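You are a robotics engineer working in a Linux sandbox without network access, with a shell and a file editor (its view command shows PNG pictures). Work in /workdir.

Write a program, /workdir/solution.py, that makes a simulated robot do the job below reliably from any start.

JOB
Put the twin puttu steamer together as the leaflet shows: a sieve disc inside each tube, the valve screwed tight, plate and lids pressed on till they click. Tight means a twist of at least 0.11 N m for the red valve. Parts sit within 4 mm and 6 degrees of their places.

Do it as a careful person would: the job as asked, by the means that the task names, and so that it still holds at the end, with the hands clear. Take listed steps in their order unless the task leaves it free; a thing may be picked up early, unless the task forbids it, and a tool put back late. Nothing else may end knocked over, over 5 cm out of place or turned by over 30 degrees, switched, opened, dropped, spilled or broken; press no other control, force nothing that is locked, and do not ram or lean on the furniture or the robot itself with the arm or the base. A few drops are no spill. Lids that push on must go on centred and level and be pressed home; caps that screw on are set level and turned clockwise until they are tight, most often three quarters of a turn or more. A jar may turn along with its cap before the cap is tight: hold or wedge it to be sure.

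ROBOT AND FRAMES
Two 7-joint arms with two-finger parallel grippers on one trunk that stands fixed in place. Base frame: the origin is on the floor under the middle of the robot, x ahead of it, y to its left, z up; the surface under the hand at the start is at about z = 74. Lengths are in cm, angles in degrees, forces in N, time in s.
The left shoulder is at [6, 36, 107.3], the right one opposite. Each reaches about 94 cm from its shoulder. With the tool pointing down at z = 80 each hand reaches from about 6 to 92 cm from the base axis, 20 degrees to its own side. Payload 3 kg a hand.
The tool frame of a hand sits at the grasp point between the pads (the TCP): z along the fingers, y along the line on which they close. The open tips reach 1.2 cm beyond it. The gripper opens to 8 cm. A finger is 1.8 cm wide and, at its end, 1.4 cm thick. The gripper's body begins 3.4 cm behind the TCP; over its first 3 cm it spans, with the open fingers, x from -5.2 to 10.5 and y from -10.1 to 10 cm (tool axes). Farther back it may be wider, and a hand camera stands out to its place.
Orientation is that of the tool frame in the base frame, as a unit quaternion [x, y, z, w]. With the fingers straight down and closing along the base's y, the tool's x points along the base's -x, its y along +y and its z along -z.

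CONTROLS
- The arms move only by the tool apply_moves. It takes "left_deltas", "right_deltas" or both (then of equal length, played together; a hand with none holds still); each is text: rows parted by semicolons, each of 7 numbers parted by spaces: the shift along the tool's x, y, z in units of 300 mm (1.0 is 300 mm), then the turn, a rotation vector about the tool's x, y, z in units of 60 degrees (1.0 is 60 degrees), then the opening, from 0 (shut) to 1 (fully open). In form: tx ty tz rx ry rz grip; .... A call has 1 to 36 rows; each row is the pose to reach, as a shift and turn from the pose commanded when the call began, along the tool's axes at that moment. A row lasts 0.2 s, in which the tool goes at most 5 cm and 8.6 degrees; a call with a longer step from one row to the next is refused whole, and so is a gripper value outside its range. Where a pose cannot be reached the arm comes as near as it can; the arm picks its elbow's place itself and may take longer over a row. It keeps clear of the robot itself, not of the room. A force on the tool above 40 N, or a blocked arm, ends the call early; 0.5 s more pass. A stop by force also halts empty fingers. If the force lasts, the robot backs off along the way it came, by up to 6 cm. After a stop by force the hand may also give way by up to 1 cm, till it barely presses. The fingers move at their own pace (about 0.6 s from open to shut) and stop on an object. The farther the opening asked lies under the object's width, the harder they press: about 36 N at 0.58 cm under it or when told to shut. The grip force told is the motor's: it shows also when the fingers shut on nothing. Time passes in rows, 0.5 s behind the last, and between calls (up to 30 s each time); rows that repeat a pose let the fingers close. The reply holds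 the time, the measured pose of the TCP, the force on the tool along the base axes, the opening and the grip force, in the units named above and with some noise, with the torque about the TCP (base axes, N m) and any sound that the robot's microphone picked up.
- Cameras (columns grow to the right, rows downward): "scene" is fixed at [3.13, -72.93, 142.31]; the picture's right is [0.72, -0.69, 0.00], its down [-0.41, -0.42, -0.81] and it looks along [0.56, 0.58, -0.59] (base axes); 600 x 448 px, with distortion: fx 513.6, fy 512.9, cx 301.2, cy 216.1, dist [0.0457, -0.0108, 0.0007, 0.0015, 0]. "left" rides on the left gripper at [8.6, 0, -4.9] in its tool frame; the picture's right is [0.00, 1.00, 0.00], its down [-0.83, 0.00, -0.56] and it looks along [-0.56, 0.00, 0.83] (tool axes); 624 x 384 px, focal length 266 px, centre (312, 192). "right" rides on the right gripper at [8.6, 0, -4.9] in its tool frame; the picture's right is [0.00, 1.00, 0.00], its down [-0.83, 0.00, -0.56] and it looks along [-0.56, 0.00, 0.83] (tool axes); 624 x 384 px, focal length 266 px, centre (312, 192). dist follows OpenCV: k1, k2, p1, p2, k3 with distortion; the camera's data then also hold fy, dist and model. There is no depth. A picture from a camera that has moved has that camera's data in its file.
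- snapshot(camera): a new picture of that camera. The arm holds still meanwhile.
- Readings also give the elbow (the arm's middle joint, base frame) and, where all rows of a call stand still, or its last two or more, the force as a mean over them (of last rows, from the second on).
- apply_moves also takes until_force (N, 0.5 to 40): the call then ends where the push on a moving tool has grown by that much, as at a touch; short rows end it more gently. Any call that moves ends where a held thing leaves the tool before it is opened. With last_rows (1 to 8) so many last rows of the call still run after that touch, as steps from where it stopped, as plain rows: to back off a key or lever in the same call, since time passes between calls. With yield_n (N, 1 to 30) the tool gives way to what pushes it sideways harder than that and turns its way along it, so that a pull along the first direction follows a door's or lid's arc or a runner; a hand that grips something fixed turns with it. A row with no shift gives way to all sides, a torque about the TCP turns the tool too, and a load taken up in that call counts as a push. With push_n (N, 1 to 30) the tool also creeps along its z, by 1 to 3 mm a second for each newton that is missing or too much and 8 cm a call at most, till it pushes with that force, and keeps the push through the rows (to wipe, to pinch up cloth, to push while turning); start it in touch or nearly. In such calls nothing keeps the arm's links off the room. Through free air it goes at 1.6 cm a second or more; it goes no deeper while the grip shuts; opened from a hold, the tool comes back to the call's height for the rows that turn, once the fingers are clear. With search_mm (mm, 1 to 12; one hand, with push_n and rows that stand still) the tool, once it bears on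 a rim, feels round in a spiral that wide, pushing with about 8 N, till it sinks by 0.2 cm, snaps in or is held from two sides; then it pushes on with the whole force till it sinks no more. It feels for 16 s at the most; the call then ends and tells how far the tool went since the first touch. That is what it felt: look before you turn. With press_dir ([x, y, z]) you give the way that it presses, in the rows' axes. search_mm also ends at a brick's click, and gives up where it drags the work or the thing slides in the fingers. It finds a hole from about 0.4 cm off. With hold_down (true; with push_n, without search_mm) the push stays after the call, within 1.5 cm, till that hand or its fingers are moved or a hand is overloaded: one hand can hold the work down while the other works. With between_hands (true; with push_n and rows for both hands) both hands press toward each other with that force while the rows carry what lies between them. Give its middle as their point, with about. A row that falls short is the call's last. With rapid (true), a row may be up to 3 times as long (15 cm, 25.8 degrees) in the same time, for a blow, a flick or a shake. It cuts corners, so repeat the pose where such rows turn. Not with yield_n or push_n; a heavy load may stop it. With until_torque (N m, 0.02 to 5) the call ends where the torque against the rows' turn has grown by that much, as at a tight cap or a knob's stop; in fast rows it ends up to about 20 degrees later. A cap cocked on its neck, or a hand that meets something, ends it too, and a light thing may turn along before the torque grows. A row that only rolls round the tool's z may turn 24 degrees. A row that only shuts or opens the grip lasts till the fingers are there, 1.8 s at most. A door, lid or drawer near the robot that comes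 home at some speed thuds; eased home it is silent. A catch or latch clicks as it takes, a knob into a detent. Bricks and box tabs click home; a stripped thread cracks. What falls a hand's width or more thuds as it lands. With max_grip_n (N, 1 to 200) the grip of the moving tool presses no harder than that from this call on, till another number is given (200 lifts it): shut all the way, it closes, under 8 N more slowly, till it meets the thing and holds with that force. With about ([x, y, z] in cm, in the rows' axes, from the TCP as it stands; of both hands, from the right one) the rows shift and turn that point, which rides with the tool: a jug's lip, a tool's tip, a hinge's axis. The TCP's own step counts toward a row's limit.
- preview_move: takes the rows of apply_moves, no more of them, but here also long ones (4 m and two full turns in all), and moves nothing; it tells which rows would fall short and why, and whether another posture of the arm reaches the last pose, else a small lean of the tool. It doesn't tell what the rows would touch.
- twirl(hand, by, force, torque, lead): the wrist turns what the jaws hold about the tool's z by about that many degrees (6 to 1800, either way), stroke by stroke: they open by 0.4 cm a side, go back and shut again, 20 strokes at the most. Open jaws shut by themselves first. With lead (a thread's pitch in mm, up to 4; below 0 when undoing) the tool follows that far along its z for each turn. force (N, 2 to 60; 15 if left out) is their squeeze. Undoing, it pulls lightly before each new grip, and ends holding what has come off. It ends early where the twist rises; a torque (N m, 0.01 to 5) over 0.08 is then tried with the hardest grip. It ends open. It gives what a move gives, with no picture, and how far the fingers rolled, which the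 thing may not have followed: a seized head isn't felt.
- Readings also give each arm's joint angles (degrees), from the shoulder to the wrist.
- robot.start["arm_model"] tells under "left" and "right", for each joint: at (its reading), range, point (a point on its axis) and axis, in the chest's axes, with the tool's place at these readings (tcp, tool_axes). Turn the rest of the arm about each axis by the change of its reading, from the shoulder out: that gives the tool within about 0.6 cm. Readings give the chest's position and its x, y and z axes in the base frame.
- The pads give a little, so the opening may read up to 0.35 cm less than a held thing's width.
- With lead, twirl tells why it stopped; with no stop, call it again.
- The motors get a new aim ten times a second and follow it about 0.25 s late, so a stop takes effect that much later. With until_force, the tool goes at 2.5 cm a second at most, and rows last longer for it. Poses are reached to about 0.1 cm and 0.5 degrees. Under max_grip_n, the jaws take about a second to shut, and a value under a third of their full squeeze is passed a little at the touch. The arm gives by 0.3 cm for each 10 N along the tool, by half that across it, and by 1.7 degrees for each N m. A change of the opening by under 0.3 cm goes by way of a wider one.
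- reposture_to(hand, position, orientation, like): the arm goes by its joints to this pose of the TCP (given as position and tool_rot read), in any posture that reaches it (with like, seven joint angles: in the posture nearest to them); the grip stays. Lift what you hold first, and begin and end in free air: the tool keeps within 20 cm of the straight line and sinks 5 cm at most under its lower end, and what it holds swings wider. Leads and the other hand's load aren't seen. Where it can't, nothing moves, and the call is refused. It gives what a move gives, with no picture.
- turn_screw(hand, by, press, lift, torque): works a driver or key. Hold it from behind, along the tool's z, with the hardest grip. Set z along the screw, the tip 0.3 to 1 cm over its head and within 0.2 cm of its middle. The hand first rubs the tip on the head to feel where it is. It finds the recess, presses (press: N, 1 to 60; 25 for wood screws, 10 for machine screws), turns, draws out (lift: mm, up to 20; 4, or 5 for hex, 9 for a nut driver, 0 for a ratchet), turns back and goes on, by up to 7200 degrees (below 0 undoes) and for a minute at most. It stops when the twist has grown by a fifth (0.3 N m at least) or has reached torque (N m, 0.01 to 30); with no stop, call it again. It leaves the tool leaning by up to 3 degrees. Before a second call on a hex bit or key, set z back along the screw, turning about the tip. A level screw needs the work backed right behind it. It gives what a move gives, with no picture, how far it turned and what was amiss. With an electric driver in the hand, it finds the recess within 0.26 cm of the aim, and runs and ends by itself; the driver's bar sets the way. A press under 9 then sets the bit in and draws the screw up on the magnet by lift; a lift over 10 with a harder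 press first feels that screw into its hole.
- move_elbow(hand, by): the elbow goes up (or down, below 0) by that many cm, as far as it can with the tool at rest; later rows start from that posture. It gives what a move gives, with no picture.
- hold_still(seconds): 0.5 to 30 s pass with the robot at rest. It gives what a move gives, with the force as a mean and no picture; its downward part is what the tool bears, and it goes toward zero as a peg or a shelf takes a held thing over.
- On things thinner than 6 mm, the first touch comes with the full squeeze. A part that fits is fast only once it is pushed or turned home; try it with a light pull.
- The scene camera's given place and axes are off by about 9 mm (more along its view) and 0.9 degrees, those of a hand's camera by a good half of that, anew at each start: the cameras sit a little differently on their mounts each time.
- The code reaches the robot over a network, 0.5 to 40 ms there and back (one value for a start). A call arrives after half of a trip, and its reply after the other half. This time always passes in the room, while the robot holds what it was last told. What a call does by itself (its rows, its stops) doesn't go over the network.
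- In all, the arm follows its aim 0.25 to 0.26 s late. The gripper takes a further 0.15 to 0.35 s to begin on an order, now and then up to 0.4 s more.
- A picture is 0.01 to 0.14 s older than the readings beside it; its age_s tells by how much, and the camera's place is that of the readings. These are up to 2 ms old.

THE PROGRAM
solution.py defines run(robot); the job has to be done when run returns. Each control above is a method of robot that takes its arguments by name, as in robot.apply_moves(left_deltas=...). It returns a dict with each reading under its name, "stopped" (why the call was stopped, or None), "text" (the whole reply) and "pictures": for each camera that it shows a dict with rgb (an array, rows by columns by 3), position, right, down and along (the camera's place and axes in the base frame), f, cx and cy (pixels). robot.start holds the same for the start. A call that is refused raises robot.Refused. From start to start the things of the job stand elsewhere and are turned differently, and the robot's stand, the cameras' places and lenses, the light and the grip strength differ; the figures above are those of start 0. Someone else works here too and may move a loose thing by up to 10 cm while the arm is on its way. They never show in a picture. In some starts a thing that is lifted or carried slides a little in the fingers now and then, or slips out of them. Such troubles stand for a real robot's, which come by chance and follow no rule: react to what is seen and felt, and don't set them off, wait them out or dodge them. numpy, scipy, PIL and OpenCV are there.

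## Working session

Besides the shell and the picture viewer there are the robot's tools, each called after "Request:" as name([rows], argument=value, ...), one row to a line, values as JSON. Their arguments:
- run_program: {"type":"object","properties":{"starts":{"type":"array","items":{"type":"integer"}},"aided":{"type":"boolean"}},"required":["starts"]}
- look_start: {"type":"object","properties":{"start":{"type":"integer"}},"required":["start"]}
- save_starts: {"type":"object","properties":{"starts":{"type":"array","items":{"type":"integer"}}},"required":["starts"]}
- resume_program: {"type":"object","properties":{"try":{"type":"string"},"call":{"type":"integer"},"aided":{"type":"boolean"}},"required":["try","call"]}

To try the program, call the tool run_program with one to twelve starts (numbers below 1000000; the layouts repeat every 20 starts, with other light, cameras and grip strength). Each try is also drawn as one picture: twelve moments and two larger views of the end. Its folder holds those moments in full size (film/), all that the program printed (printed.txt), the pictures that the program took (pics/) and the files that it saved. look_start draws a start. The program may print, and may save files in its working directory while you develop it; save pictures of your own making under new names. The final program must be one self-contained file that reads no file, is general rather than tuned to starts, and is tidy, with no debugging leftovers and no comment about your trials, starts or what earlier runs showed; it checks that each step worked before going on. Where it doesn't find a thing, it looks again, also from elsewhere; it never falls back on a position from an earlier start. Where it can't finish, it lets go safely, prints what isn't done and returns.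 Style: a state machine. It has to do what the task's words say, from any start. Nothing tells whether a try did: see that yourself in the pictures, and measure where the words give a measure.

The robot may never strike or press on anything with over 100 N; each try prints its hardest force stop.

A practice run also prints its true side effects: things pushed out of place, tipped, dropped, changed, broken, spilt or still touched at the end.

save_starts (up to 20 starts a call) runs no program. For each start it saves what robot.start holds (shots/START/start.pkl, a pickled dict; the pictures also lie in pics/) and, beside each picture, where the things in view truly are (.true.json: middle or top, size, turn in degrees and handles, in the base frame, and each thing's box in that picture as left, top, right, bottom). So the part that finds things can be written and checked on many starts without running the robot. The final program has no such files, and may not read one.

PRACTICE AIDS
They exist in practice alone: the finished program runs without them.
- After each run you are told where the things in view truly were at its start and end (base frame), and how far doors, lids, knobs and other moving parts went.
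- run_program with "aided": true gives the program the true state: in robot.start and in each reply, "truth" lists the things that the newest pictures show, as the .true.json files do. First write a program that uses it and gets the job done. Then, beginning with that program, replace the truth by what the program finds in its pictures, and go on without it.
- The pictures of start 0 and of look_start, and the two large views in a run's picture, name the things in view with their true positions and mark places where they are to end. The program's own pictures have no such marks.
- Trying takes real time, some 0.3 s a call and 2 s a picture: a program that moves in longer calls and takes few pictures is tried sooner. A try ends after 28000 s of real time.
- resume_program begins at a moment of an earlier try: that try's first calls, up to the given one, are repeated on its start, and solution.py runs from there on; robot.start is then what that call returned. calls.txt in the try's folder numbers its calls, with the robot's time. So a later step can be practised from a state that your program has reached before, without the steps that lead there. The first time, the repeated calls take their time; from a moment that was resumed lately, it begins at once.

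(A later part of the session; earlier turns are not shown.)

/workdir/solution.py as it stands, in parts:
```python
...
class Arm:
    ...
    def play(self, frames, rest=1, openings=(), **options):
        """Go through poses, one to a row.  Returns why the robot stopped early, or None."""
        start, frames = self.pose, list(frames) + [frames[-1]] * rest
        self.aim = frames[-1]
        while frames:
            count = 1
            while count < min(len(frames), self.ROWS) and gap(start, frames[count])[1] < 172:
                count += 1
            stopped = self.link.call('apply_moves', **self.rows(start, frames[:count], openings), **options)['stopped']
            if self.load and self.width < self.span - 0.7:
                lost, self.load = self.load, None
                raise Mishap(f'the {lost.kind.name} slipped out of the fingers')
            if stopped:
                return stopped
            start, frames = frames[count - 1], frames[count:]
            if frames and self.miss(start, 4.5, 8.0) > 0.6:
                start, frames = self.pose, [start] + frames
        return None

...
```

```bash
cd /workdir && cat dev/t51.py; cat > dev/t57.py <<'E'
import pickle,glob,numpy as np,sys
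from scipy.spatial.transform import Rotation as R
def yaw(r,a): m=R.from_quat(r[a+'_tool_rot']).as_matrix(); return np.degrees(np.arctan2(m[1,0],m[0,0]))
w=lambda a,p=360:(a+p/2)%p-p/2
def tr(L,rng):
    for i in rng:
        if L[i]['name']=='snapshot':
            T={t['name']:t for t in L[i]['r'].get('truth') or []}
            if all(k in T for k in ('puttu pot','socket plate','red valve')): return [T[k]['yaw'] for k in ('puttu pot','socket plate','red valve')]
for f in sorted(glob.glob('runs/%s*/log.pkl'%sys.argv[1])):
    L=pickle.load(open(f,'rb')); I=[i for i,e in enumerate(L) if 'until_torque' in e['kw']]
    if len(I)<2: continue
    i=I[-1]; e,p=L[i],L[i-1]; a=[k for k in e['kw'] if 'deltas' in k][0][:-7]
    b,c=tr(L,range(I[0],0,-1)),tr(L,range(i,len(L)))
    print(f[5:-8],'grip %.0f'%e['r'][a+'_gripper_force'],'T0 %.2f ask +%.2f slow %.0f T1 %.2f'%(p['r'][a+'_torque'][2],e['kw']['until_torque'],w(yaw(p['r'],a)-yaw(e['r'],a)),e['r'][a+'_torque'][2]),
      b and c and 'pot %.0f plate-in-pot %.0f -> %.0f valve-in-plate %.0f'%(w(c[0]-b[0]),w(b[1]-b[0],180),w(c[1]-c[0],180),1080-w(c[2]-c[1]-b[2]+b[1])))
E
python3 dev/t57.py '03[0-9]'; python3 dev/t57.py 04
```

```text
import pickle,glob,numpy as np,sys
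from scipy.spatial.transform import Rotation as R
def rel(e):
    T={t['name']:t for t in e['r'].get('truth') or []}
    if 'red valve' in T and 'socket plate' in T: return T['red valve']['yaw']-T['socket plate']['yaw'],T['red valve']['centre'][2]-T['socket plate']['centre'][2],T['socket plate']['yaw'],T.get('puttu pot',{}).get('yaw',np.nan),T['red valve']
w=lambda a:(a+180)%360-180
once=1
for p in sorted(glob.glob('runs/%s_start*/log.pkl'%sys.argv[1])):
    try: L=pickle.load(open(p,'rb'))
    except Exception: continue
    for i,e in enumerate(L):
        if 0.1<e['kw'].get('until_torque',0) or (e['kw'].get('until_torque') and L[i-1]['kw'].get('until_torque') and L[i-1]['r']['stopped']):
            a='left' if 'left_deltas' in e['kw'] else 'right'
            d=(R.from_quat(L[i-1]['r'][a+'_tool_rot']).inv()*R.from_quat(e['r'][a+'_tool_rot'])).as_rotvec(degrees=True)[2]
            b=next((rel(x) for x in L[i::-1] if x['name']=='snapshot' and rel(x)),None); c=next((rel(x) for x in L[i:] if x['name']=='snapshot' and rel(x)),None)
            if b and c:
                if once: print(c[4]); once=0
                print(p[5:-8],'slow %.1f'%d,'T %.2f %.2f'%(L[i-1]['r'][a+'_torque'][2],e['r'][a+'_torque'][2]),'valve turned %.1f'%(1080-w(c[0]-b[0])),'dz %.3f %.3f'%(b[1],c[1]),'plate %.1f pot %.1f'%(w(c[2]-b[2]),w(c[3]-b[3])))
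030_start212 grip 38 T0 -0.12 ask +0.20 slow 22 T1 -0.18 pot -1 plate-in-pot 0 -> -1 valve-in-plate 1076
030_start213 grip 26 T0 -0.01 ask +0.20 slow 9 T1 -0.03 pot -3 plate-in-pot 0 -> 0 valve-in-plate 1080
030_start215 grip 30 T0 -0.01 ask +0.20 slow 24 T1 -0.12 pot -2 plate-in-pot -1 -> -1 valve-in-plate 1077
030_start216 grip 32 T0 0.04 ask +0.20 slow 12 T1 0.02 pot -2 plate-in-pot -1 -> 0 valve-in-plate 1081
030_start218 grip 31 T0 -0.11 ask +0.20 slow 12 T1 -0.07 pot -1 plate-in-pot 0 -> 0 valve-in-plate 1077
030_start219 grip 21 T0 0.01 ask +0.20 slow 15 T1 -0.05 pot -12 plate-in-pot -10 -> -10 valve-in-plate 1078
031_start207 grip 29 T0 -0.07 ask +0.20 slow 13 T1 -0.13 pot -2 plate-in-pot 0 -> 0 valve-in-plate 1078
031_start211 grip 23 T0 -0.10 ask +0.20 slow 24 T1 -0.23 pot -2 plate-in-pot 0 -> 0 valve-in-plate 1076
031_start214 grip 28 T0 -0.02 ask +0.20 slow 23 T1 -0.12 pot -1 plate-in-pot 0 -> -1 valve-in-plate 1075
031_start217 grip 28 T0 -0.01 ask +0.20 slow 10 T1 0.05 pot -2 plate-in-pot 0 -> 0 valve-in-plate 1078
031_start219 grip 21 T0 0.08 ask +0.20 slow 11 T1 -0.03 pot -4 plate-in-pot 0 -> 1 valve-in-plate 1080
031_start238 grip 29 T0 -0.01 ask +0.20 slow 23 T1 -0.08 pot -1 plate-in-pot -1 -> -1 valve-in-plate 1075
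034_start220 grip 35 T0 -0.09 ask +0.20 slow 10 T1 -0.03 pot 8 plate-in-pot -1 -> -1 valve-in-plate 1075
034_start221 grip 27 T0 -0.05 ask +0.20 slow 5 T1 -0.05 pot 28 plate-in-pot 0 -> 0 valve-in-plate 1076
034_start222 grip 36 T0 -0.06 ask +0.20 slow 12 T1 -0.06 pot 25 plate-in-pot 0 -> -1 valve-in-plate 964
035_start220 grip 33 T0 0.18 ask +0.26 slow 14 T1 0.07 None
036_start220 grip 34 T0 -0.03 ask +0.15 slow 4 T1 -0.17 pot -3 plate-in-pot 0 -> 1 valve-in-plate 1132
036_start221 grip 25 T0 0.10 ask +0.15 slow 52 T1 -0.05 pot -32 plate-in-pot 0 -> 0 valve-in-plate 1165
036_start222 grip 37 T0 -0.02 ask +0.15 slow 2 T1 -0.10 pot 20 plate-in-pot -1 -> -1 valve-in-plate 907
036_start223 grip 30 T0 0.07 ask +0.15 slow 64 T1 -0.03 pot -49 plate-in-pot -1 -> -1 valve-in-plate 1038
038_start224 grip 20 T0 0.01 ask +0.27 slow 12 T1 -0.03 pot -2 plate-in-pot 0 -> 0 valve-in-plate 1080
038_start225 grip 31 T0 -0.03 ask +0.28 slow 31 T1 0.05 pot -3 plate-in-pot -1 -> 0 valve-in-plate 1081
038_start226 grip 23 T0 -0.04 ask +0.28 slow 16 T1 0.08 pot -2 plate-in-pot 0 -> 0 valve-in-plate 1081
038_start228 grip 44 T0 0.04 ask +0.24 slow 13 T1 0.02 pot -2 plate-in-pot 0 -> 0 valve-in-plate 1079
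038_start229 grip 29 T0 -0.05 ask +0.28 slow 28 T1 -0.04 pot -3 plate-in-pot 0 -> -1 valve-in-plate 1080
038_start230 grip 33 T0 -0.02 ask +0.28 slow 30 T1 -0.06 pot -3 plate-in-pot -1 -> 0 valve-in-plate 1080
040_start231 grip 24 T0 -0.03 ask +0.28 slow 32 T1 -0.03 pot -4 plate-in-pot 1 -> 0 valve-in-plate 1092
040_start232 grip 32 T0 -0.11 ask +0.28 slow 32 T1 0.00 pot -4 plate-in-pot -1 -> -2 valve-in-plate 1079
040_start233 grip 22 T0 -0.09 ask +0.28 slow 10 T1 0.04 pot -2 plate-in-pot -1 -> 0 valve-in-plate 1080
040_start234 grip 23 T0 -0.04 ask +0.28 slow 31 T1 -0.06 pot -2 plate-in-pot 0 -> 0 valve-in-plate 1079
040_start235 grip 24 T0 -0.09 ask +0.28 slow 29 T1 -0.04 pot -2 plate-in-pot -1 -> -1 valve-in-plate 1081
040_start236 grip 40 T0 -0.07 ask +0.28 slow 14 T1 0.03 pot -2 plate-in-pot 0 -> 0 valve-in-plate 1081
041_start224 grip 16 T0 0.08 ask +0.50 slow 24 T1 0.03 None
044_start135 grip 18 T0 -0.07 ask +0.26 slow 33 T1 0.04 pot -5 plate-in-pot -2 -> -2 valve-in-plate 1080
044_start211 grip 22 T0 -0.06 ask +0.28 slow 31 T1 0.00 pot -3 plate-in-pot 0 -> 0 valve-in-plate 1079
044_start89 grip 24 T0 -0.08 ask +0.28 slow 14 T1 0.00 pot -4 plate-in-pot 0 -> 0 valve-in-plate 1079
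045_start243 grip 38 T0 -0.02 ask +0.28 slow 18 T1 -0.02 pot -4 plate-in-pot 0 -> 0 valve-in-plate 1079
045_start247 grip 36 T0 -0.09 ask +0.28 slow 15 T1 0.07 pot -2 plate-in-pot 0 -> 0 valve-in-plate 1080
045_start255 grip 36 T0 -0.07 ask +0.28 slow 28 T1 -0.01 pot -2 plate-in-pot 1 -> 0 valve-in-plate 1079
045_start257 grip 32 T0 -0.01 ask +0.28 slow 18 T1 0.01 pot -3 plate-in-pot 1 -> 1 valve-in-plate 1095
046_start243 grip 38 T0 -0.07 ask +0.28 slow 18 T1 -0.02 pot -4 plate-in-pot -1 -> -1 valve-in-plate 1079
046_start262 grip 32 T0 -0.05 ask +0.28 slow 28 T1 0.03 pot -5 plate-in-pot -2 -> -2 valve-in-plate 1080
048_start135 grip 19 T0 0.01 ask +0.24 slow 32 T1 0.01 pot -2 plate-in-pot 0 -> 0 valve-in-plate 1079
048_start137 grip 20 T0 -0.05 ask +0.25 slow 9 T1 0.03 pot -1 plate-in-pot 0 -> 0 valve-in-plate 1080
048_start140 grip 23 T0 -0.02 ask +0.27 slow 16 T1 0.03 pot -2 plate-in-pot -1 -> -2 valve-in-plate 1080
048_start143 grip 21 T0 -0.05 ask +0.25 slow 17 T1 -0.04 pot -2 plate-in-pot -1 -> -1 valve-in-plate 1080
```

```bash
cd /workdir; cmp solution.py sol_049.py; ls runs/049_start159/pics | grep png | sed -n 12,42p | tr '\n' ' '; echo; sed -n 44,135p runs/049_start159/calls.txt | sed 's/apply_moves/m/; s/ s / /' | tr '\n' '|'; python3 - <<'E'
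import json,glob,numpy as np
from PIL import Image,ImageDraw
fs=sorted(glob.glob('runs/049_start159/pics/*.png'))[3:]; fs=[fs[i] for i in (13,19,24,26,30,32,33,34,36)]; ims=[]
def rot(a): a=np.radians(a); return np.array([[np.cos(a),-np.sin(a),0],[np.sin(a),np.cos(a),0],[0,0,1]])
for f in fs:
    c=json.load(open(f[:-4]+'.json')); im=Image.open(f).convert('RGB'); D=ImageDraw.Draw(im); R=np.array([c['right'],c['down'],c['along']])
    P=[(s*12.15,y,6.44) for s in (1,-1) for y in np.linspace(-2.3,2.3,7)]+[(s*x,y,6.4) for s in (1,-1) for x in np.linspace(9.4,11.6,4) for y in (-2.37,2.37)]
    P+=[(x+3*np.cos(t),3*np.sin(t),12.2) for x in (-3.825,3.825) for t in np.linspace(0,6.28,20)]
    for q in P:
        p=R@(rot(-135)@q+(53.5,9.4,74)-c['position'])
        if p[2]>1: u,v=p[:2]/p[2]*c['f']+(c['cx'],c['cy']); D.ellipse((u-1.5,v-1.5,u+1.5,v+1.5),fill=(0,255,0))
    D.text((3,3),f.split('/')[-1],fill=(255,255,0)); ims.append(im.resize((500,308)))
o=Image.new('RGB',(1500,924))
for k,i in enumerate(ims): o.paste(i,(500*(k%3),308*(k//3)))
o.save('view/m159.png')
E
```

```text
023_left.png 026_left.png 030_right.png 032_right.png 035_right.png 037_right.png 042_right.png 044_right.png 049_right.png 053_right.png 055_right.png 061_right.png 065_left.png 068_left.png 072_left.png 075_left.png 077_left.png 079_left.png 087_left.png 089_left.png 092_left.png 097_left.png 099_left.png 101_left.png 110_left.png 114_right.png 118_left.png 123_left.png 159_left.png 165_left.png 167_left.png 
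44 96.1 snapshot|45 97.7 m|46 100.0 m|47 101.5 m|48 103.4 m|49 103.4 snapshot|50 109.7 m|51 114.7 m|52 114.7 snapshot|53 116.4 m|54 116.4 snapshot|55 117.4 m|56 119.5 m|57 121.9 m|58 121.9 snapshot|59 128.8 m|60 128.8 snapshot|61 131.7 m|62 131.7 snapshot|63 133.3 m|64 133.3 snapshot|65 134.3 m|66 137.3 m|67 143.7 m|68 146.3 m|69 148.2 m|70 148.2 snapshot|71 152.5 m|72 152.5 snapshot|73 154.3 m|74 154.3 snapshot|75 155.3 m|76 157.4 m|77 164.7 m|78 164.7 snapshot|79 171.0 m|80 171.0 snapshot|81 172.8 m|82 172.8 snapshot|83 173.9 m|84 175.9 m|85 178.8 m|86 180.1 m|87 181.6 m|88 183.5 m|89 183.5 snapshot|90 188.1 m|91 193.5 m|92 193.5 snapshot|93 195.4 m|94 197.8 m|95 202.1 m|96 202.1 snapshot|97 203.9 m|98 206.0 m|99 206.9 m|100 206.9 snapshot|101 209.3 m|102 213.2 m|103 215.3 m|104 217.0 m|105 219.1 m|106 220.8 m|107 221.8 m|108 223.8 m|109 227.8 m|110 229.9 m|111 231.4 m|112 233.5 m|113 235.2 m|114 237.3 m|115 241.3 m|116 243.5 m|117 244.8 m|118 246.9 m|119 248.6 m|120 250.7 m|121 254.6 m|122 256.8 m|123 258.3 m|124 260.4 m|125 262.1 m|126 264.7 m|127 267.7 m|128 273.4 m|129 274.7 m|130 276.8 m|131 276.8 snapshot|132 281.4 m|133 283.6 m|134 288.6 m|135 293.6 m|
```

View /workdir/view/m159.png

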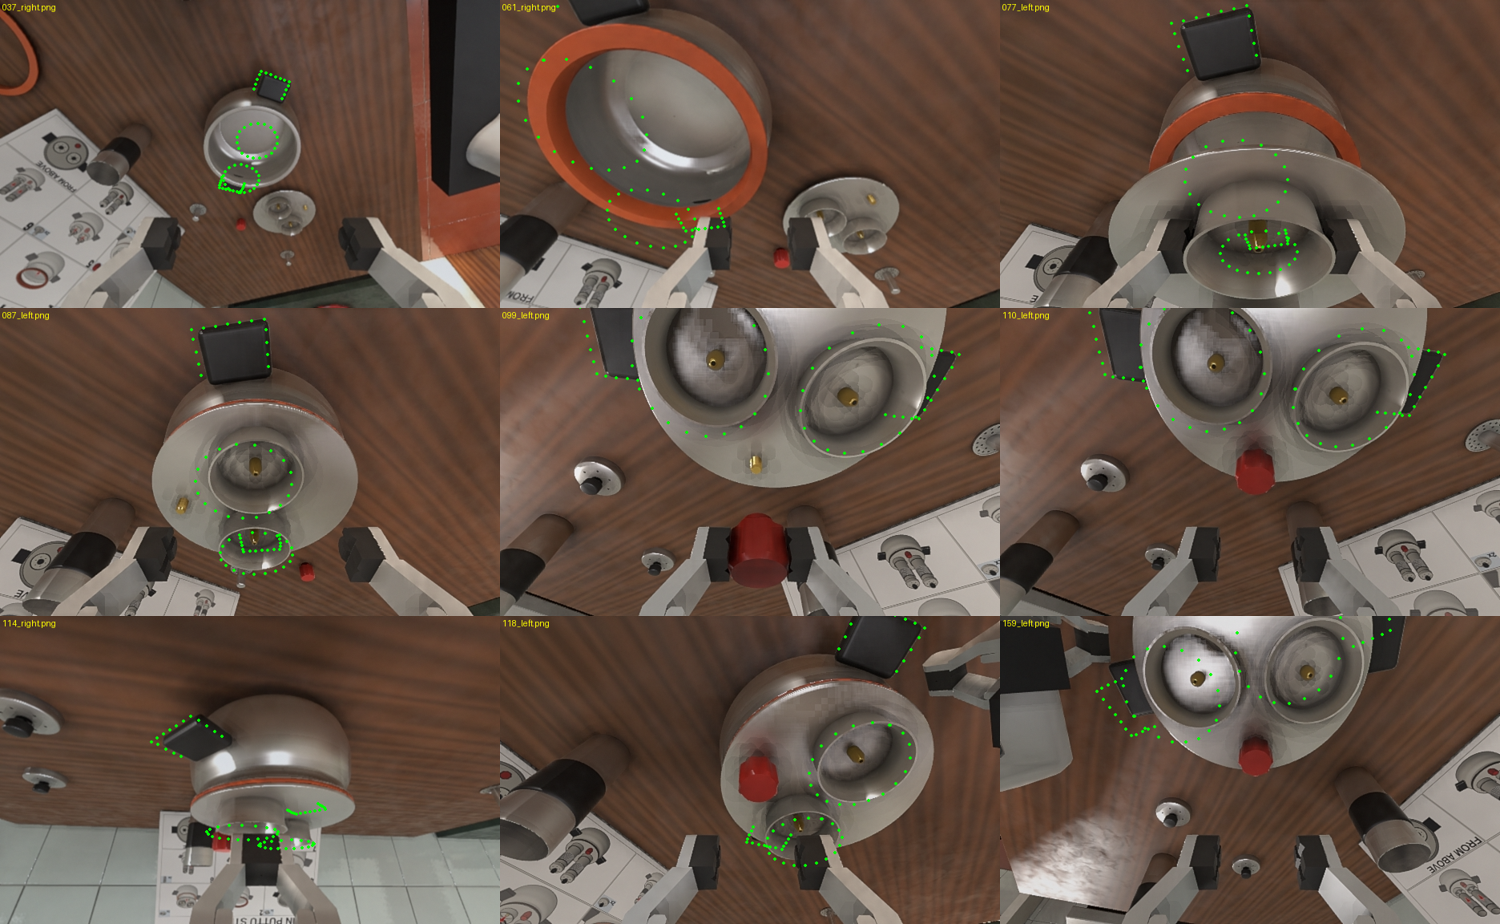

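```bash
cd /workdir && grep -n "RISING\|SNUG\|HOME" src/*.py && diff -q solution.py sol_049.py; cat final.sh
```

```text
src/f_job.py:8:RISING, SNUG, HOME = 0.1, 0.16, 0.28               # twists; a pot that is not wedged bears no more than SNUG
src/f_job.py:458:        most = SNUG if self.tightening.wedge is None or self.screwed < LEAST_TURN else HOME
src/f_job.py:459:        twist = min(max(GRIP_TWIST * arm.reading('gripper_force'), SNUG), most)
src/f_job.py:460:        rose = self.screw(STROKE, 10, RISING)
src/f_job.py:461:        stiff = rose and self.screw(42, 1.2, twist - min(max(arm.reading('torque')[2], 0), RISING))
#!/bin/sh
cd /workdir; cat src/a_base.py src/b_world.py src/c_motion.py src/d_plan.py src/e_edges.py src/e_find.py src/f_job.py | grep -v '# DEV' > solution.py
python3 - <<'P'
s=open('/workdir/solution.py').read().rstrip('\n')+'\n'; open('/workdir/solution.py','w').write(s)
P
python3 -m pyflakes solution.py; python3 -c "import solution"; wc solution.py; awk 'length>125' solution.py | wc -l
```

```bash
cd /workdir && grep -n "def \|^class " src/f_job.py
```

```text
16:class Job:
19:    def __init__(self, robot):
33:    def run(self):
48:    def other(self, arm):
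51:    def go(self, arm, goal):
54:    def park(self, arm):
63:    def view_from(self, arm, frame):
69:    def sweep(self, spots):
74:    def circle(self, arm, point, stations):
86:    def nearer_arm(self, point):
89:    def clicks_owed(self):
92:    def pick_pose(self):
95:    def target(self):
99:    def over_target(self, height):
103:    def shortfall(self):
107:    def touch(self, frames, opening):
122:    def reach_handle(self, arm, frame, opening):
130:    def check_steamer(self, arm):
135:    def confirm(self, arm, part, slot):
145:    def plan_aside(self, planner, wanted=()):
170:    def plan_room(self, planner, wanted):
184:    def targets(self, part):
192:    def later_cost(self, slot):
202:    def survey(self):
206:    def calibrate(self):
220:    def take_stock(self):
241:    def examine(self):
250:    def choose(self):
267:        def planner(without):
279:    def approach(self):
291:    def grasp(self):
300:    def set_down(self):
315:    def bring(self):
327:    def seat(self):
354:    def press(self):
362:    def release(self):
368:    def nudge_gasket(self):
378:    def bear_down(self):
390:    def drag_pot(self):
406:    def return_pot(self):
413:    def valve_pose(self):
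418:    def screw(self, by, step, torque):
424:    def choose_hands(self):
426:        def planner(without):
439:    def wedge_pot(self):
443:    def reach_valve(self):
452:    def turn_valve(self):
475:    def unscrew(self):
489:    def leave_valve(self):
502:    def inspect(self):
512:    def put_back(self, arm):
523:    def withdraw(self):
533:    def recover(self):
543:    def finish(self):
554:def run(robot):
```

```bash
cd /workdir && sed -n 1,14p src/f_job.py && sed -n 410,552p src/f_job.py
```

```text
# ------------------------------------------------------------------ the job

SURVEYS = (((55, 40, 0), (77, 38, 0), (65, 18, 0)),          # x, y to the hand's side, yaw away from that side
           ((42, 14, 30), (72, 8, -25), (56, 54, -30), (74, 30, 35)))
CALIBRATION = ((-70, 0, 25), (0, 28, 22), (80, 0, 25), (20, 0, 36))      # yaw as above, lean, distance
PROBES = [(0, 0, 0), (0, 0, 0), *ring(0.16, 4)]
CLOSE_LOOKS = ((-40, 10, 22), (50, 10, 22))
RISING, SNUG, HOME = 0.1, 0.16, 0.28               # twists; a pot that is not wedged bears no more than SNUG
GRIP_TWIST = 0.012                                 # what the pads pass on without slipping, for each N of grip
PITCH = 0.1
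STROKE, LEAST_TURN, MOST_TURN = 240, 600, 1600     # of the valve
DRAGS = [*ring(4.0, 12), *ring(8.0, 12)]           # ways to draw the pot aside
MOST_STEPS, MOST_MISHAPS = 300, 16


    # -------------------------------------------------------------- the valve

    def valve_pose(self):
        """The turning hand's pose at the start of a stroke."""
        arm, valve = self.tightening.turner, self.world.fitted(VALVE)
        return over_valve(arm, valve.pose, arm.twist_range[1] - 25)

    def screw(self, by, step, torque):
        """Turn the held valve clockwise, following its thread.  Returns whether the twist rose by this torque."""
        arm = self.tightening.turner
        turns = [arm.pose @ pose((0, 0, angle * PITCH / 360), angle) for angle in np.arange(step, by + 0.1, step)]
        return 'torque' in (arm.play(turns, until_torque=torque) or '')

    def choose_hands(self):
        """Plan the tightening; one hand does it alone if the other can by no means get at a handle."""
        def planner(without):
            return plan_tightening(self.world, self.arms, self.world.fitted(PLATE).pose, without)
        self.tightening = planner([])
        if self.tightening:
            return self.wedge_pot
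        self.plan = self.plan_aside(planner)
        if self.plan:
            return self.approach
        turner = min(self.arms, key=lambda arm: strain(arm, over_valve(arm, self.world.fitted(VALVE).pose), 10.0))
        self.tightening = Tightening(0.0, turner, self.other(turner), None)
        self.park(self.tightening.holder)
        return self.reach_valve

    def wedge_pot(self):
        self.reach_handle(self.tightening.holder, self.tightening.wedge, 0.0)
        return self.reach_valve

    def reach_valve(self):
        arm = self.tightening.turner
        arm.opening = VALVE.release
        self.go(arm, raised(self.valve_pose(), 6))
        self.eyes.track(self.eyes.look(arm), arm)
        arm.descend(self.valve_pose(), 3.0)
        self.eyes.track(self.eyes.look(arm), arm)
        return self.turn_valve

    def turn_valve(self):
        """One stroke; where the twist rises, go on slowly till the valve is tight."""
        arm, valve = self.tightening.turner, self.world.fitted(VALVE)
        arm.settle(self.valve_pose())
        arm.shut_on(VALVE.name, *VALVE.width)
        first = arm.heading(arm.pose)[0]
        most = SNUG if self.tightening.wedge is None or self.screwed < LEAST_TURN else HOME
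        twist = min(max(GRIP_TWIST * arm.reading('gripper_force'), SNUG), most)
        rose = self.screw(STROKE, 10, RISING)
        stiff = rose and self.screw(42, 1.2, twist - min(max(arm.reading('torque')[2], 0), RISING))
        turned = first - arm.heading(arm.pose)[0]
        print('   stroke turned %.0f z %.2f w %.2f' % (turned, arm.pose[2, 3], arm.width), rose, stiff, arm.reading('torque'), self.tightening.holder.reading('contact_force'))  # DEV
        self.screwed += turned
        self.tight = stiff and self.screwed > LEAST_TURN
        valve.pose = raised(valve.pose, -turned * PITCH / 360)
        if not self.tight and (stiff or self.screwed > MOST_TURN):
            return self.unscrew
        arm.grip(VALVE.release)
        if self.tight:
            return self.leave_valve
        arm.follow(arm.line(arm.pose, arm.pose @ pose(yaw=-turned), 1.0, 22.0))
        return self.turn_valve

    def unscrew(self):
        """Take off a valve that has stuck early or never comes tight, to set it on afresh."""
        arm, valve = self.tightening.turner, self.world.fitted(VALVE)
        self.screwed = 0.0
        for _ in range(3):
            self.link.call('twirl', hand=arm.name, by=-720, force=30, lead=-10 * PITCH)
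            if arm.reading('gripper_force') > 5 and VALVE.width[0] < arm.width < VALVE.width[1]:
                valve.pose, valve.slot = arm.pose @ inverse(pose(VALVE.holds[0][:3]) @ DOWN), None
                arm.take(valve)
                break
        else:
            arm.grip(VALVE.release)
        return self.leave_valve

    def leave_valve(self):
        arm, holder = self.tightening.turner, self.tightening.holder
        arm.glide(raised(arm.pose, LOOK_HEIGHT))
        view = self.eyes.look(arm)
        self.park(arm)
        holder.glide(raised(holder.pose, LOOK_HEIGHT))
        self.park(holder)
        if not self.tight:
            raise Mishap('the valve did not run onto its thread properly')
        return self.choose if self.eyes.find_steamer([view]) else self.survey

    # -------------------------------------------------------------- the end, and mishaps

    def inspect(self):
        middle = carry(self.world.pot.pose, 16 * UP)
        views = [view for arm in self.arms for view in self.circle(arm, middle, ((0, 0, 30),))]
        views = views or self.sweep(SURVEYS[0])
        if self.eyes.find_steamer(views):
            self.eyes.find_handles(views)
        self.faults = [f'the {part.kind.name} does not show in its place' for part in self.world.parts
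                       if part.kind not in (GASKET, SIEVE) and not self.eyes.is_home(views, part)]
        return None

    def put_back(self, arm):
        """Set the held part down on the table, the way up that it was; failing that, where it was taken."""
        part, grasp = arm.load, inverse(arm.hold)
        lean = part.fall.lean if part.fall else 0
        cost, place = min((placing(self.world, arm, part, grasp, table_target(part.kind, spot, lean))
                           for spot in free_spots(self.world, part)[:6]), key=lambda way: way[0])
        if cost == math.inf:
            place = arm.taken @ arm.hold
        self.plan = Transfer(0.0, arm, part, part.pose, grasp, None, place)
        self.set_down()

    def withdraw(self):
        """Put back what is held, open the fingers and take both hands away, the one nearer the pot first."""
        pot = self.world.pot
        for arm in sorted(self.arms, key=lambda arm: apart(arm.pose, pot.pose) if pot else 0):
            if arm.load:
                self.put_back(arm)
            if arm.opening == 0 and arm.width > 0.5:
                arm.grip(min(arm.width + 1.2, FULL_OPENING))
            self.park(arm)

    def recover(self):
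        """Start afresh from a new look round, minded to do the step that failed in some other way."""
        for arm in self.arms:
            if apart(arm.aim, arm.parking) > 1:
                arm.shunned.append(arm.aim)
        if self.plan:
            self.doubtful.add(self.plan.part.kind)
        self.withdraw()
        return self.survey

    def finish(self):
        try:
            self.withdraw()
        except Mishap as mishap:
            self.faults.append(str(mishap))
        undone = [f'a {kind.name} is not fitted' for kind in ORDER if self.world.open_slots(kind)]
        undone += ['the valve is not tight'] * (not self.tight)
        undone += ['the plate or a lid has not clicked'] * (self.clicks_owed() > 0)
        print('Not done: ' + '; '.join(undone + self.faults) if undone or self.faults else 'The steamer is put together.')
```

```bash
cd /workdir && sed -i 's/^RISING, SNUG, HOME = 0.1, 0.16, 0.28 /RISING, SNUG, HOME = 0.1, 0.16, 0.22 /' src/f_job.py && ./final.sh && diff solution.py sol_049.py; python3 dev/tidy.py | tail -5; cp solution.py sol_050.py; cp -r src src_050; d=$(ls -d */049*159* 2>/dev/null | head -1); echo $d; sed -n 126,131p $d/calls.txt | cut -c1-200
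```

```text
 1914 10931 93414 solution.py
0
1373c1373
< RISING, SNUG, HOME = 0.1, 0.16, 0.22               # twists; a pot that is not wedged bears no more than SNUG
---
> RISING, SNUG, HOME = 0.1, 0.16, 0.28               # twists; a pot that is not wedged bears no more than SNUG
runs/049_start159
126 264.7 s apply_moves
127 267.7 s apply_moves
128 273.4 s apply_moves
129 274.7 s apply_moves
130 276.8 s apply_moves
131 276.8 s snapshot
python3.13: No module named pyflakes
```

Request:
run_program(starts=[159,160,161,162,163,164,165,166,167,168,169,179])

```text
start 159: the program ran to its end; ended at 515 s after 249 calls; force stops 0; side effects: none; picture: runs/050_start159/film.png
truly, at the start (base frame, cm): puttu pot middle [53.5, 9.4, 78.7], turned -135.0 degrees; orange gasket middle [86.8, -23.7, 74.7], turned 161.0 degrees; sieve disc middle [62.8, 55.7, 75.8], turned -88.0 degrees; puttu tube middle [53.2, -32.1, 80.7], turned -14.0 degrees; sieve disc middle [77.2, 25.3, 75.8], turned 90.0 degrees; puttu tube middle [75.6, 0.5, 80.7], turned 73.0 degrees; socket plate middle [56.4, 35.4, 75.8], turned -86.0 degrees; red valve middle [68.7, 34.3, 75.3], turned 51.0 degrees; tube lid middle [69.2, -26.0, 75.5], turned 176.0 degrees; tube lid middle [52.0, -16.9, 75.5], turned -3.0 degrees
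truly, at the end (base frame, cm): puttu pot middle [54.0, 9.3, 78.7], turned -138.0 degrees; orange gasket middle [53.9, 9.4, 83.0], turned 114.0 degrees; puttu tube middle [51.0, 7.0, 90.9], turned 25.0 degrees; puttu tube middle [57.0, 11.7, 90.9], turned -9.0 degrees; socket plate middle [54.0, 9.3, 84.4], turned 39.0 degrees; red valve middle [57.6, 4.8, 85.5], turned 24.0 degrees; tube lid middle [51.0, 7.0, 98.3], turned -160.0 degrees; tube lid middle [57.0, 11.7, 98.3], turned 5.0 degrees
The steamer is put together.

start 160: the program ran to its end; ended at 581 s after 281 calls; force stops 0; side effects: none; picture: runs/050_start160/film.png
truly, at the start (base frame, cm): puttu pot middle [57.9, -3.6, 78.7], turned 176.0 degrees; orange gasket middle [69.8, -27.9, 74.8], turned -90.0 degrees; sieve disc middle [71.7, 38.9, 75.8], turned -94.0 degrees; puttu tube middle [50.4, -22.9, 80.7], turned -106.0 degrees; sieve disc middle [57.6, 38.2, 75.8], turned 147.0 degrees; puttu tube middle [67.6, -48.1, 80.7], turned -107.0 degrees; socket plate middle [61.4, 20.7, 75.8], turned -63.0 degrees; red valve middle [39.7, 10.1, 75.3], turned 168.0 degrees; tube lid middle [49.6, -35.8, 75.5], turned 179.0 degrees; tube lid middle [52.7, -51.5, 75.5], turned 128.0 degrees; leaflet middle [87.0, -6.3, 87.3], turned -90.0 degrees
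truly, at the end (base frame, cm): puttu pot middle [58.1, -3.6, 78.7], turned 174.0 degrees; orange gasket middle [58.2, -3.6, 83.0], turned -93.0 degrees; puttu tube middle [62.0, -3.9, 90.9], turned -126.0 degrees; puttu tube middle [54.4, -3.2, 90.9], turned -52.0 degrees; socket plate middle [58.1, -3.6, 84.4], turned -5.0 degrees; red valve middle [57.7, -9.4, 85.5], turned 153.0 degrees; tube lid middle [54.4, -3.2, 98.3], turned -140.0 degrees; tube lid middle [62.0, -3.9, 98.3], turned 168.0 degrees
bring: the plate has swung in the fingers
The steamer is put together.

start 161: the program ran to its end; ended at 499 s after 243 calls; force stops 0; side effects: none; picture: runs/050_start161/film.png
truly, at the start (base frame, cm): puttu pot middle [65.8, -4.5, 78.7], turned -175.0 degrees; orange gasket middle [58.3, -33.8, 74.7], turned 0.0 degrees; sieve disc middle [30.0, 14.0, 75.8], turned 142.0 degrees; puttu tube middle [55.2, -48.2, 80.7], turned 12.0 degrees; sieve disc middle [55.7, 24.5, 75.8], turned -150.0 degrees; puttu tube middle [43.1, -56.3, 80.7], turned 91.0 degrees; socket plate middle [38.6, -4.6, 75.8], turned 90.0 degrees; red valve middle [69.6, 8.9, 75.3], turned 6.0 degrees; tube lid middle [34.3, -26.4, 75.5], turned -142.0 degrees; tube lid middle [63.5, -54.4, 75.5], turned 79.0 degrees
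truly, at the end (base frame, cm): puttu pot middle [65.7, -4.3, 78.7], turned -176.0 degrees; orange gasket middle [65.7, -4.2, 83.0], turned 19.0 degrees; puttu tube middle [61.8, -4.6, 90.9], turned 61.0 degrees; puttu tube middle [69.5, -3.9, 90.9], turned 140.0 degrees; socket plate middle [65.7, -4.3, 84.4], turned 4.0 degrees; red valve middle [66.1, -10.1, 85.5], turned 75.0 degrees; tube lid middle [69.5, -3.9, 98.3], turned 147.0 degrees; tube lid middle [61.8, -4.6, 98.3], turned 128.0 degrees
The steamer is put together.

start 162: the program ran to its end; ended at 576 s after 279 calls; force stops 0; side effects: none; picture: runs/050_start162/film.png
truly, at the start (base frame, cm): puttu pot middle [43.1, -10.2, 78.7], turned 36.0 degrees; orange gasket middle [73.8, -25.2, 74.8], turned -90.0 degrees; sieve disc middle [76.5, -11.2, 75.8], turned 127.0 degrees; puttu tube middle [63.5, 3.7, 80.7], turned -98.0 degrees; sieve disc middle [62.1, 38.0, 75.8], turned -80.0 degrees; puttu tube middle [68.1, -46.0, 80.7], turned 38.0 degrees; socket plate middle [64.6, 20.4, 75.8], turned 88.0 degrees; red valve middle [82.2, 31.7, 75.3], turned 55.0 degrees; tube lid middle [42.4, -38.9, 75.5], turned -56.0 degrees; tube lid middle [53.2, -32.6, 75.5], turned -6.0 degrees
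truly, at the end (base frame, cm): puttu pot middle [43.1, -10.7, 78.7], turned 34.0 degrees; orange gasket middle [43.0, -10.7, 83.0], turned -54.0 degrees; puttu tube middle [40.0, -12.9, 90.9], turned -123.0 degrees; puttu tube middle [46.2, -8.5, 90.9], turned 89.0 degrees; socket plate middle [43.1, -10.7, 84.4], turned 35.0 degrees; red valve middle [46.4, -15.4, 85.5], turned 0.0 degrees; tube lid middle [46.2, -8.5, 98.3], turned -20.0 degrees; tube lid middle [40.0, -12.9, 98.3], turned 27.0 degrees
approach: the lid is no longer where it was
The steamer is put together.

start 163: the program ran to its end; ended at 518 s after 253 calls; force stops 0; side effects: none; picture: runs/050_start163/film.png
truly, at the start (base frame, cm): puttu pot middle [69.5, 12.5, 78.7], turned 79.0 degrees; orange gasket middle [79.1, -14.1, 74.8], turned -89.0 degrees; sieve disc middle [51.2, 20.7, 75.8], turned 106.0 degrees; puttu tube middle [64.4, -17.4, 80.7], turned -47.0 degrees; sieve disc middle [83.5, 43.8, 75.8], turned -113.0 degrees; puttu tube middle [76.5, -28.0, 80.7], turned -107.0 degrees; socket plate middle [53.3, 38.6, 75.8], turned -170.0 degrees; red valve middle [68.4, 33.0, 75.3], turned -109.0 degrees; tube lid middle [51.2, -23.9, 75.5], turned -74.0 degrees; tube lid middle [52.0, -33.8, 75.5], turned 138.0 degrees; leaflet middle [96.0, 7.8, 87.3], turned -89.0 degrees
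truly, at the end (base frame, cm): puttu pot middle [69.8, 12.7, 78.7], turned 76.0 degrees; orange gasket middle [69.8, 12.7, 83.0], turned -52.0 degrees; puttu tube middle [70.7, 16.3, 90.9], turned -16.0 degrees; puttu tube middle [68.9, 8.9, 90.9], turned -61.0 degrees; socket plate middle [69.8, 12.7, 84.4], turned 76.0 degrees; red valve middle [75.4, 11.4, 85.5], turned -103.0 degrees; tube lid middle [70.7, 16.3, 98.3], turned -28.0 degrees; tube lid middle [68.9, 8.9, 98.3], turned 168.0 degrees
The steamer is put together.

start 164: the program ran to its end; ended at 501 s after 247 calls; force stops 0; side effects: none; picture: runs/050_start164/film.png
truly, at the start (base frame, cm): puttu pot middle [63.8, -0.3, 78.7], turned 178.0 degrees; orange gasket middle [73.4, -24.5, 74.8], turned -86.0 degrees; sieve disc middle [83.0, 25.1, 75.8], turned -160.0 degrees; puttu tube middle [40.9, -3.5, 80.7], turned -5.0 degrees; sieve disc middle [42.4, 5.8, 75.8], turned 69.0 degrees; puttu tube middle [58.4, -23.4, 80.7], turned -180.0 degrees; socket plate middle [60.6, 23.1, 75.8], turned 163.0 degrees; red valve middle [54.3, 38.7, 75.3], turned -62.0 degrees; tube lid middle [69.8, -40.2, 75.5], turned 132.0 degrees; tube lid middle [52.9, -39.0, 75.5], turned 160.0 degrees; leaflet middle [89.2, -1.8, 87.3], turned -86.0 degrees
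truly, at the end (base frame, cm): puttu pot middle [64.0, -0.1, 78.7], turned 177.0 degrees; orange gasket middle [64.0, -0.1, 83.0], turned -72.0 degrees; puttu tube middle [60.1, 0.1, 90.9], turned -8.0 degrees; puttu tube middle [67.8, -0.4, 90.9], turned 177.0 degrees; socket plate middle [64.0, -0.1, 84.4], turned -4.0 degrees; red valve middle [63.6, -5.9, 85.5], turned -101.0 degrees; tube lid middle [67.8, -0.4, 98.3], turned 158.0 degrees; tube lid middle [60.1, 0.1, 98.3], turned -159.0 degrees
The steamer is put together.

start 165: the program ran to its end; ended at 506 s after 243 calls; force stops 0; side effects: none; picture: runs/050_start165/film.png
truly, at the start (base frame, cm): puttu pot middle [61.8, -13.2, 78.7], turned 87.0 degrees; orange gasket middle [82.7, -26.2, 74.8], turned -89.0 degrees; sieve disc middle [77.0, -10.0, 75.8], turned 13.0 degrees; puttu tube middle [51.7, -46.2, 80.7], turned -33.0 degrees; sieve disc middle [82.9, 13.5, 75.8], turned 163.0 degrees; puttu tube middle [86.1, -46.3, 80.7], turned -93.0 degrees; socket plate middle [49.4, 10.9, 75.8], turned -87.0 degrees; red valve middle [76.6, 21.7, 75.3], turned 38.0 degrees; tube lid middle [42.3, -27.2, 75.5], turned 1.0 degrees; tube lid middle [68.8, -31.1, 75.5], turned -4.0 degrees
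truly, at the end (base frame, cm): puttu pot middle [61.7, -13.6, 78.7], turned 84.0 degrees; orange gasket middle [61.7, -13.6, 83.0], turned -52.0 degrees; puttu tube middle [62.1, -9.9, 90.9], turned 5.0 degrees; puttu tube middle [61.1, -17.3, 90.9], turned -25.0 degrees; socket plate middle [61.7, -13.6, 84.4], turned -97.0 degrees; red valve middle [55.9, -12.9, 85.5], turned 1.0 degrees; tube lid middle [62.1, -9.9, 98.3], turned 9.0 degrees; tube lid middle [61.1, -17.3, 98.3], turned 4.0 degrees
The steamer is put together.

start 166: the program ran to its end; ended at 685 s after 313 calls; force stops 0; side effects: none; picture: runs/050_start166/film.png
truly, at the start (base frame, cm): puttu pot middle [69.2, -7.4, 78.7], turned -98.0 degrees; orange gasket middle [77.4, -33.4, 74.8], turned -88.0 degrees; sieve disc middle [65.8, 23.0, 75.8], turned -34.0 degrees; puttu tube middle [53.0, -17.9, 80.7], turned -154.0 degrees; sieve disc middle [74.0, 11.0, 75.8], turned -91.0 degrees; puttu tube middle [77.2, -49.1, 80.7], turned -89.0 degrees; socket plate middle [45.9, 4.9, 75.8], turned -119.0 degrees; red valve middle [64.6, 10.6, 75.3], turned 46.0 degrees; tube lid middle [35.8, -37.7, 75.5], turned 74.0 degrees; tube lid middle [60.8, -28.2, 75.5], turned 78.0 degrees
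truly, at the end (base frame, cm): puttu pot middle [69.1, -7.6, 78.7], turned -100.0 degrees; orange gasket middle [69.1, -7.6, 83.0], turned -7.0 degrees; puttu tube middle [69.8, -3.9, 90.9], turned -137.0 degrees; puttu tube middle [68.5, -11.4, 90.9], turned -23.0 degrees; socket plate middle [69.1, -7.6, 84.4], turned -99.0 degrees; red valve middle [63.4, -6.7, 85.5], turned 36.0 degrees; tube lid middle [68.5, -11.4, 98.3], turned 126.0 degrees; tube lid middle [69.8, -3.9, 98.3], turned 70.0 degrees
bring: the tube slipped out of the fingers
The steamer is put together.

start 167: the program ran to its end; ended at 512 s after 246 calls; force stops 0; side effects: none; picture: runs/050_start167/film.png
truly, at the start (base frame, cm): puttu pot middle [53.6, 2.6, 78.7], turned -17.0 degrees; orange gasket middle [73.6, -21.4, 74.8], turned -87.0 degrees; sieve disc middle [72.4, 1.9, 75.8], turned -138.0 degrees; puttu tube middle [71.7, -35.1, 80.7], turned -72.0 degrees; sieve disc middle [71.1, 30.0, 75.8], turned -27.0 degrees; puttu tube middle [57.8, -31.3, 80.7], turned 107.0 degrees; socket plate middle [85.8, 37.1, 75.8], turned -16.0 degrees; red valve middle [47.5, 18.5, 75.3], turned -105.0 degrees; tube lid middle [47.1, -37.7, 75.5], turned 113.0 degrees; tube lid middle [50.8, -16.6, 75.5], turned 11.0 degrees
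truly, at the end (base frame, cm): puttu pot middle [53.6, 2.8, 78.7], turned -19.0 degrees; orange gasket middle [53.6, 2.8, 83.0], turned -46.0 degrees; puttu tube middle [50.1, 4.0, 90.8], turned -31.0 degrees; puttu tube middle [57.3, 1.5, 90.8], turned 89.0 degrees; socket plate middle [53.6, 2.7, 84.4], turned 162.0 degrees; red valve middle [55.4, 8.2, 85.4], turned -78.0 degrees; tube lid middle [50.1, 4.0, 98.3], turned 155.0 degrees; tube lid middle [57.3, 1.5, 98.3], turned -8.0 degrees
The steamer is put together.

start 168: the program ran to its end; ended at 561 s after 273 calls; force stops 0; side effects: none; picture: runs/050_start168/film.png
truly, at the start (base frame, cm): puttu pot middle [60.8, -6.7, 78.7], turned -16.0 degrees; orange gasket middle [80.0, -28.7, 74.8], turned -89.0 degrees; sieve disc middle [79.7, 25.6, 75.8], turned 63.0 degrees; puttu tube middle [65.2, -27.1, 80.7], turned -132.0 degrees; sieve disc middle [76.9, 15.2, 75.8], turned -64.0 degrees; puttu tube middle [46.4, -27.1, 80.7], turned -12.0 degrees; socket plate middle [62.0, 15.0, 75.8], turned -90.0 degrees; red valve middle [49.8, 27.3, 75.3], turned 146.0 degrees; tube lid middle [62.6, -59.8, 75.5], turned 158.0 degrees; tube lid middle [71.6, -44.0, 75.5], turned -65.0 degrees
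truly, at the end (base frame, cm): puttu pot middle [60.8, -6.8, 78.7], turned -18.0 degrees; orange gasket middle [60.8, -6.8, 83.0], turned -48.0 degrees; puttu tube middle [57.2, -5.5, 90.9], turned -151.0 degrees; puttu tube middle [64.4, -8.0, 90.9], turned -1.0 degrees; socket plate middle [60.8, -6.8, 84.4], turned -19.0 degrees; red valve middle [58.9, -12.3, 85.5], turned 110.0 degrees; tube lid middle [57.2, -5.5, 98.3], turned -146.0 degrees; tube lid middle [64.4, -8.0, 98.3], turned -39.0 degrees
bring: the plate slipped out of the fingers
The steamer is put together.

start 169: the program ran to its end; ended at 632 s after 304 calls; force stops 0; side effects: none; picture: runs/050_start169/film.png
truly, at the start (base frame, cm): puttu pot middle [60.6, -3.9, 78.7], turned 178.0 degrees; orange gasket middle [73.0, -34.7, 74.8], turned -83.0 degrees; sieve disc middle [73.5, 38.8, 75.8], turned 158.0 degrees; puttu tube middle [40.2, -4.2, 80.7], turned 129.0 degrees; sieve disc middle [82.0, 17.5, 75.8], turned 6.0 degrees; puttu tube middle [46.5, -21.0, 80.7], turned -134.0 degrees; socket plate middle [50.4, 18.2, 75.8], turned -109.0 degrees; red valve middle [50.7, 35.8, 75.3], turned 98.0 degrees; tube lid middle [51.0, -48.2, 75.5], turned -171.0 degrees; tube lid middle [35.2, -26.2, 75.5], turned 103.0 degrees; leaflet middle [87.6, -11.2, 87.3], turned -83.0 degrees
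truly, at the end (base frame, cm): puttu pot middle [60.7, -4.2, 78.7], turned 176.0 degrees; orange gasket middle [60.8, -4.2, 83.0], turned -56.0 degrees; puttu tube middle [56.9, -3.9, 90.9], turned 139.0 degrees; puttu tube middle [64.6, -4.5, 90.9], turned -139.0 degrees; socket plate middle [60.7, -4.2, 84.4], turned -5.0 degrees; red valve middle [60.3, -9.9, 85.5], turned 67.0 degrees; tube lid middle [56.9, -3.9, 98.3], turned -140.0 degrees; tube lid middle [64.6, -4.5, 98.3], turned 83.0 degrees
bring: the lid slipped out of the fingers
The steamer is put together.

start 179: the program ran to its end; ended at 563 s after 278 calls; force stops 0; side effects: none; picture: runs/050_start179/film.png
truly, at the start (base frame, cm): puttu pot middle [53.5, 9.4, 78.7], turned -135.0 degrees; orange gasket middle [86.8, -23.7, 74.7], turned 161.0 degrees; sieve disc middle [62.8, 55.7, 75.8], turned -88.0 degrees; puttu tube middle [53.2, -32.1, 80.7], turned -14.0 degrees; sieve disc middle [77.2, 25.3, 75.8], turned 90.0 degrees; puttu tube middle [75.6, 0.5, 80.7], turned 73.0 degrees; socket plate middle [56.4, 35.4, 75.8], turned -86.0 degrees; red valve middle [68.7, 34.3, 75.3], turned 51.0 degrees; tube lid middle [69.2, -26.0, 75.5], turned 176.0 degrees; tube lid middle [52.0, -16.9, 75.5], turned -3.0 degrees; leaflet middle [95.4, 10.1, 87.3], turned -89.0 degrees
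truly, at the end (base frame, cm): puttu pot middle [53.9, 9.6, 78.7], turned -139.0 degrees; orange gasket middle [53.9, 9.6, 83.0], turned 126.0 degrees; puttu tube middle [51.0, 7.1, 90.9], turned 29.0 degrees; puttu tube middle [56.7, 12.0, 90.9], turned -7.0 degrees; socket plate middle [53.9, 9.6, 84.4], turned 41.0 degrees; red valve middle [57.7, 5.2, 85.5], turned 17.0 degrees; tube lid middle [51.0, 7.1, 98.3], turned -157.0 degrees; tube lid middle [56.7, 12.0, 98.3], turned 9.0 degrees
approach: the sieve is no longer where it was
The steamer is put together.
```

```bash
cd /workdir; cmp solution.py sol_050.py && echo same; ls runs/050_start179 | head; ls runs/050_start179/pics | tail -4; ls runs/050_start179/film | tail -6; cat dev/t57.py | head -30; grep -n "open(\|pickle\|truth\|DEV" solution.py
```

```text
same
calls.txt
film
film.png
pics
printed.txt
solution.py
314_left.json
314_left.png
317_right.json
317_right.png
06_206s.png
07_261s.png
08_326s.png
09_382s.png
10_478s.png
11_563s.png
import pickle,glob,numpy as np,sys
from scipy.spatial.transform import Rotation as R
def yaw(r,a): m=R.from_quat(r[a+'_tool_rot']).as_matrix(); return np.degrees(np.arctan2(m[1,0],m[0,0]))
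w=lambda a,p=360:(a+p/2)%p-p/2
def tr(L,rng):
    for i in rng:
        if L[i]['name']=='snapshot':
            T={t['name']:t for t in L[i]['r'].get('truth') or []}
            if all(k in T for k in ('puttu pot','socket plate','red valve')): return [T[k]['yaw'] for k in ('puttu pot','socket plate','red valve')]
for f in sorted(glob.glob('runs/%s*/log.pkl'%sys.argv[1])):
    L=pickle.load(open(f,'rb')); I=[i for i,e in enumerate(L) if 'until_torque' in e['kw']]
    if len(I)<2: continue
    i=I[-1]; e,p=L[i],L[i-1]; a=[k for k in e['kw'] if 'deltas' in k][0][:-7]
    b,c=tr(L,range(I[0],0,-1)),tr(L,range(i,len(L)))
    print(f[5:-8],'grip %.0f'%e['r'][a+'_gripper_force'],'T0 %.2f ask +%.2f slow %.0f T1 %.2f'%(p['r'][a+'_torque'][2],e['kw']['until_torque'],w(yaw(p['r'],a)-yaw(e['r'],a)),e['r'][a+'_torque'][2]),
      b and c and 'pot %.0f plate-in-pot %.0f -> %.0f valve-in-plate %.0f'%(w(c[0]-b[0]),w(b[1]-b[0],180),w(c[1]-c[0],180),1080-w(c[2]-c[1]-b[2]+b[1])))
```

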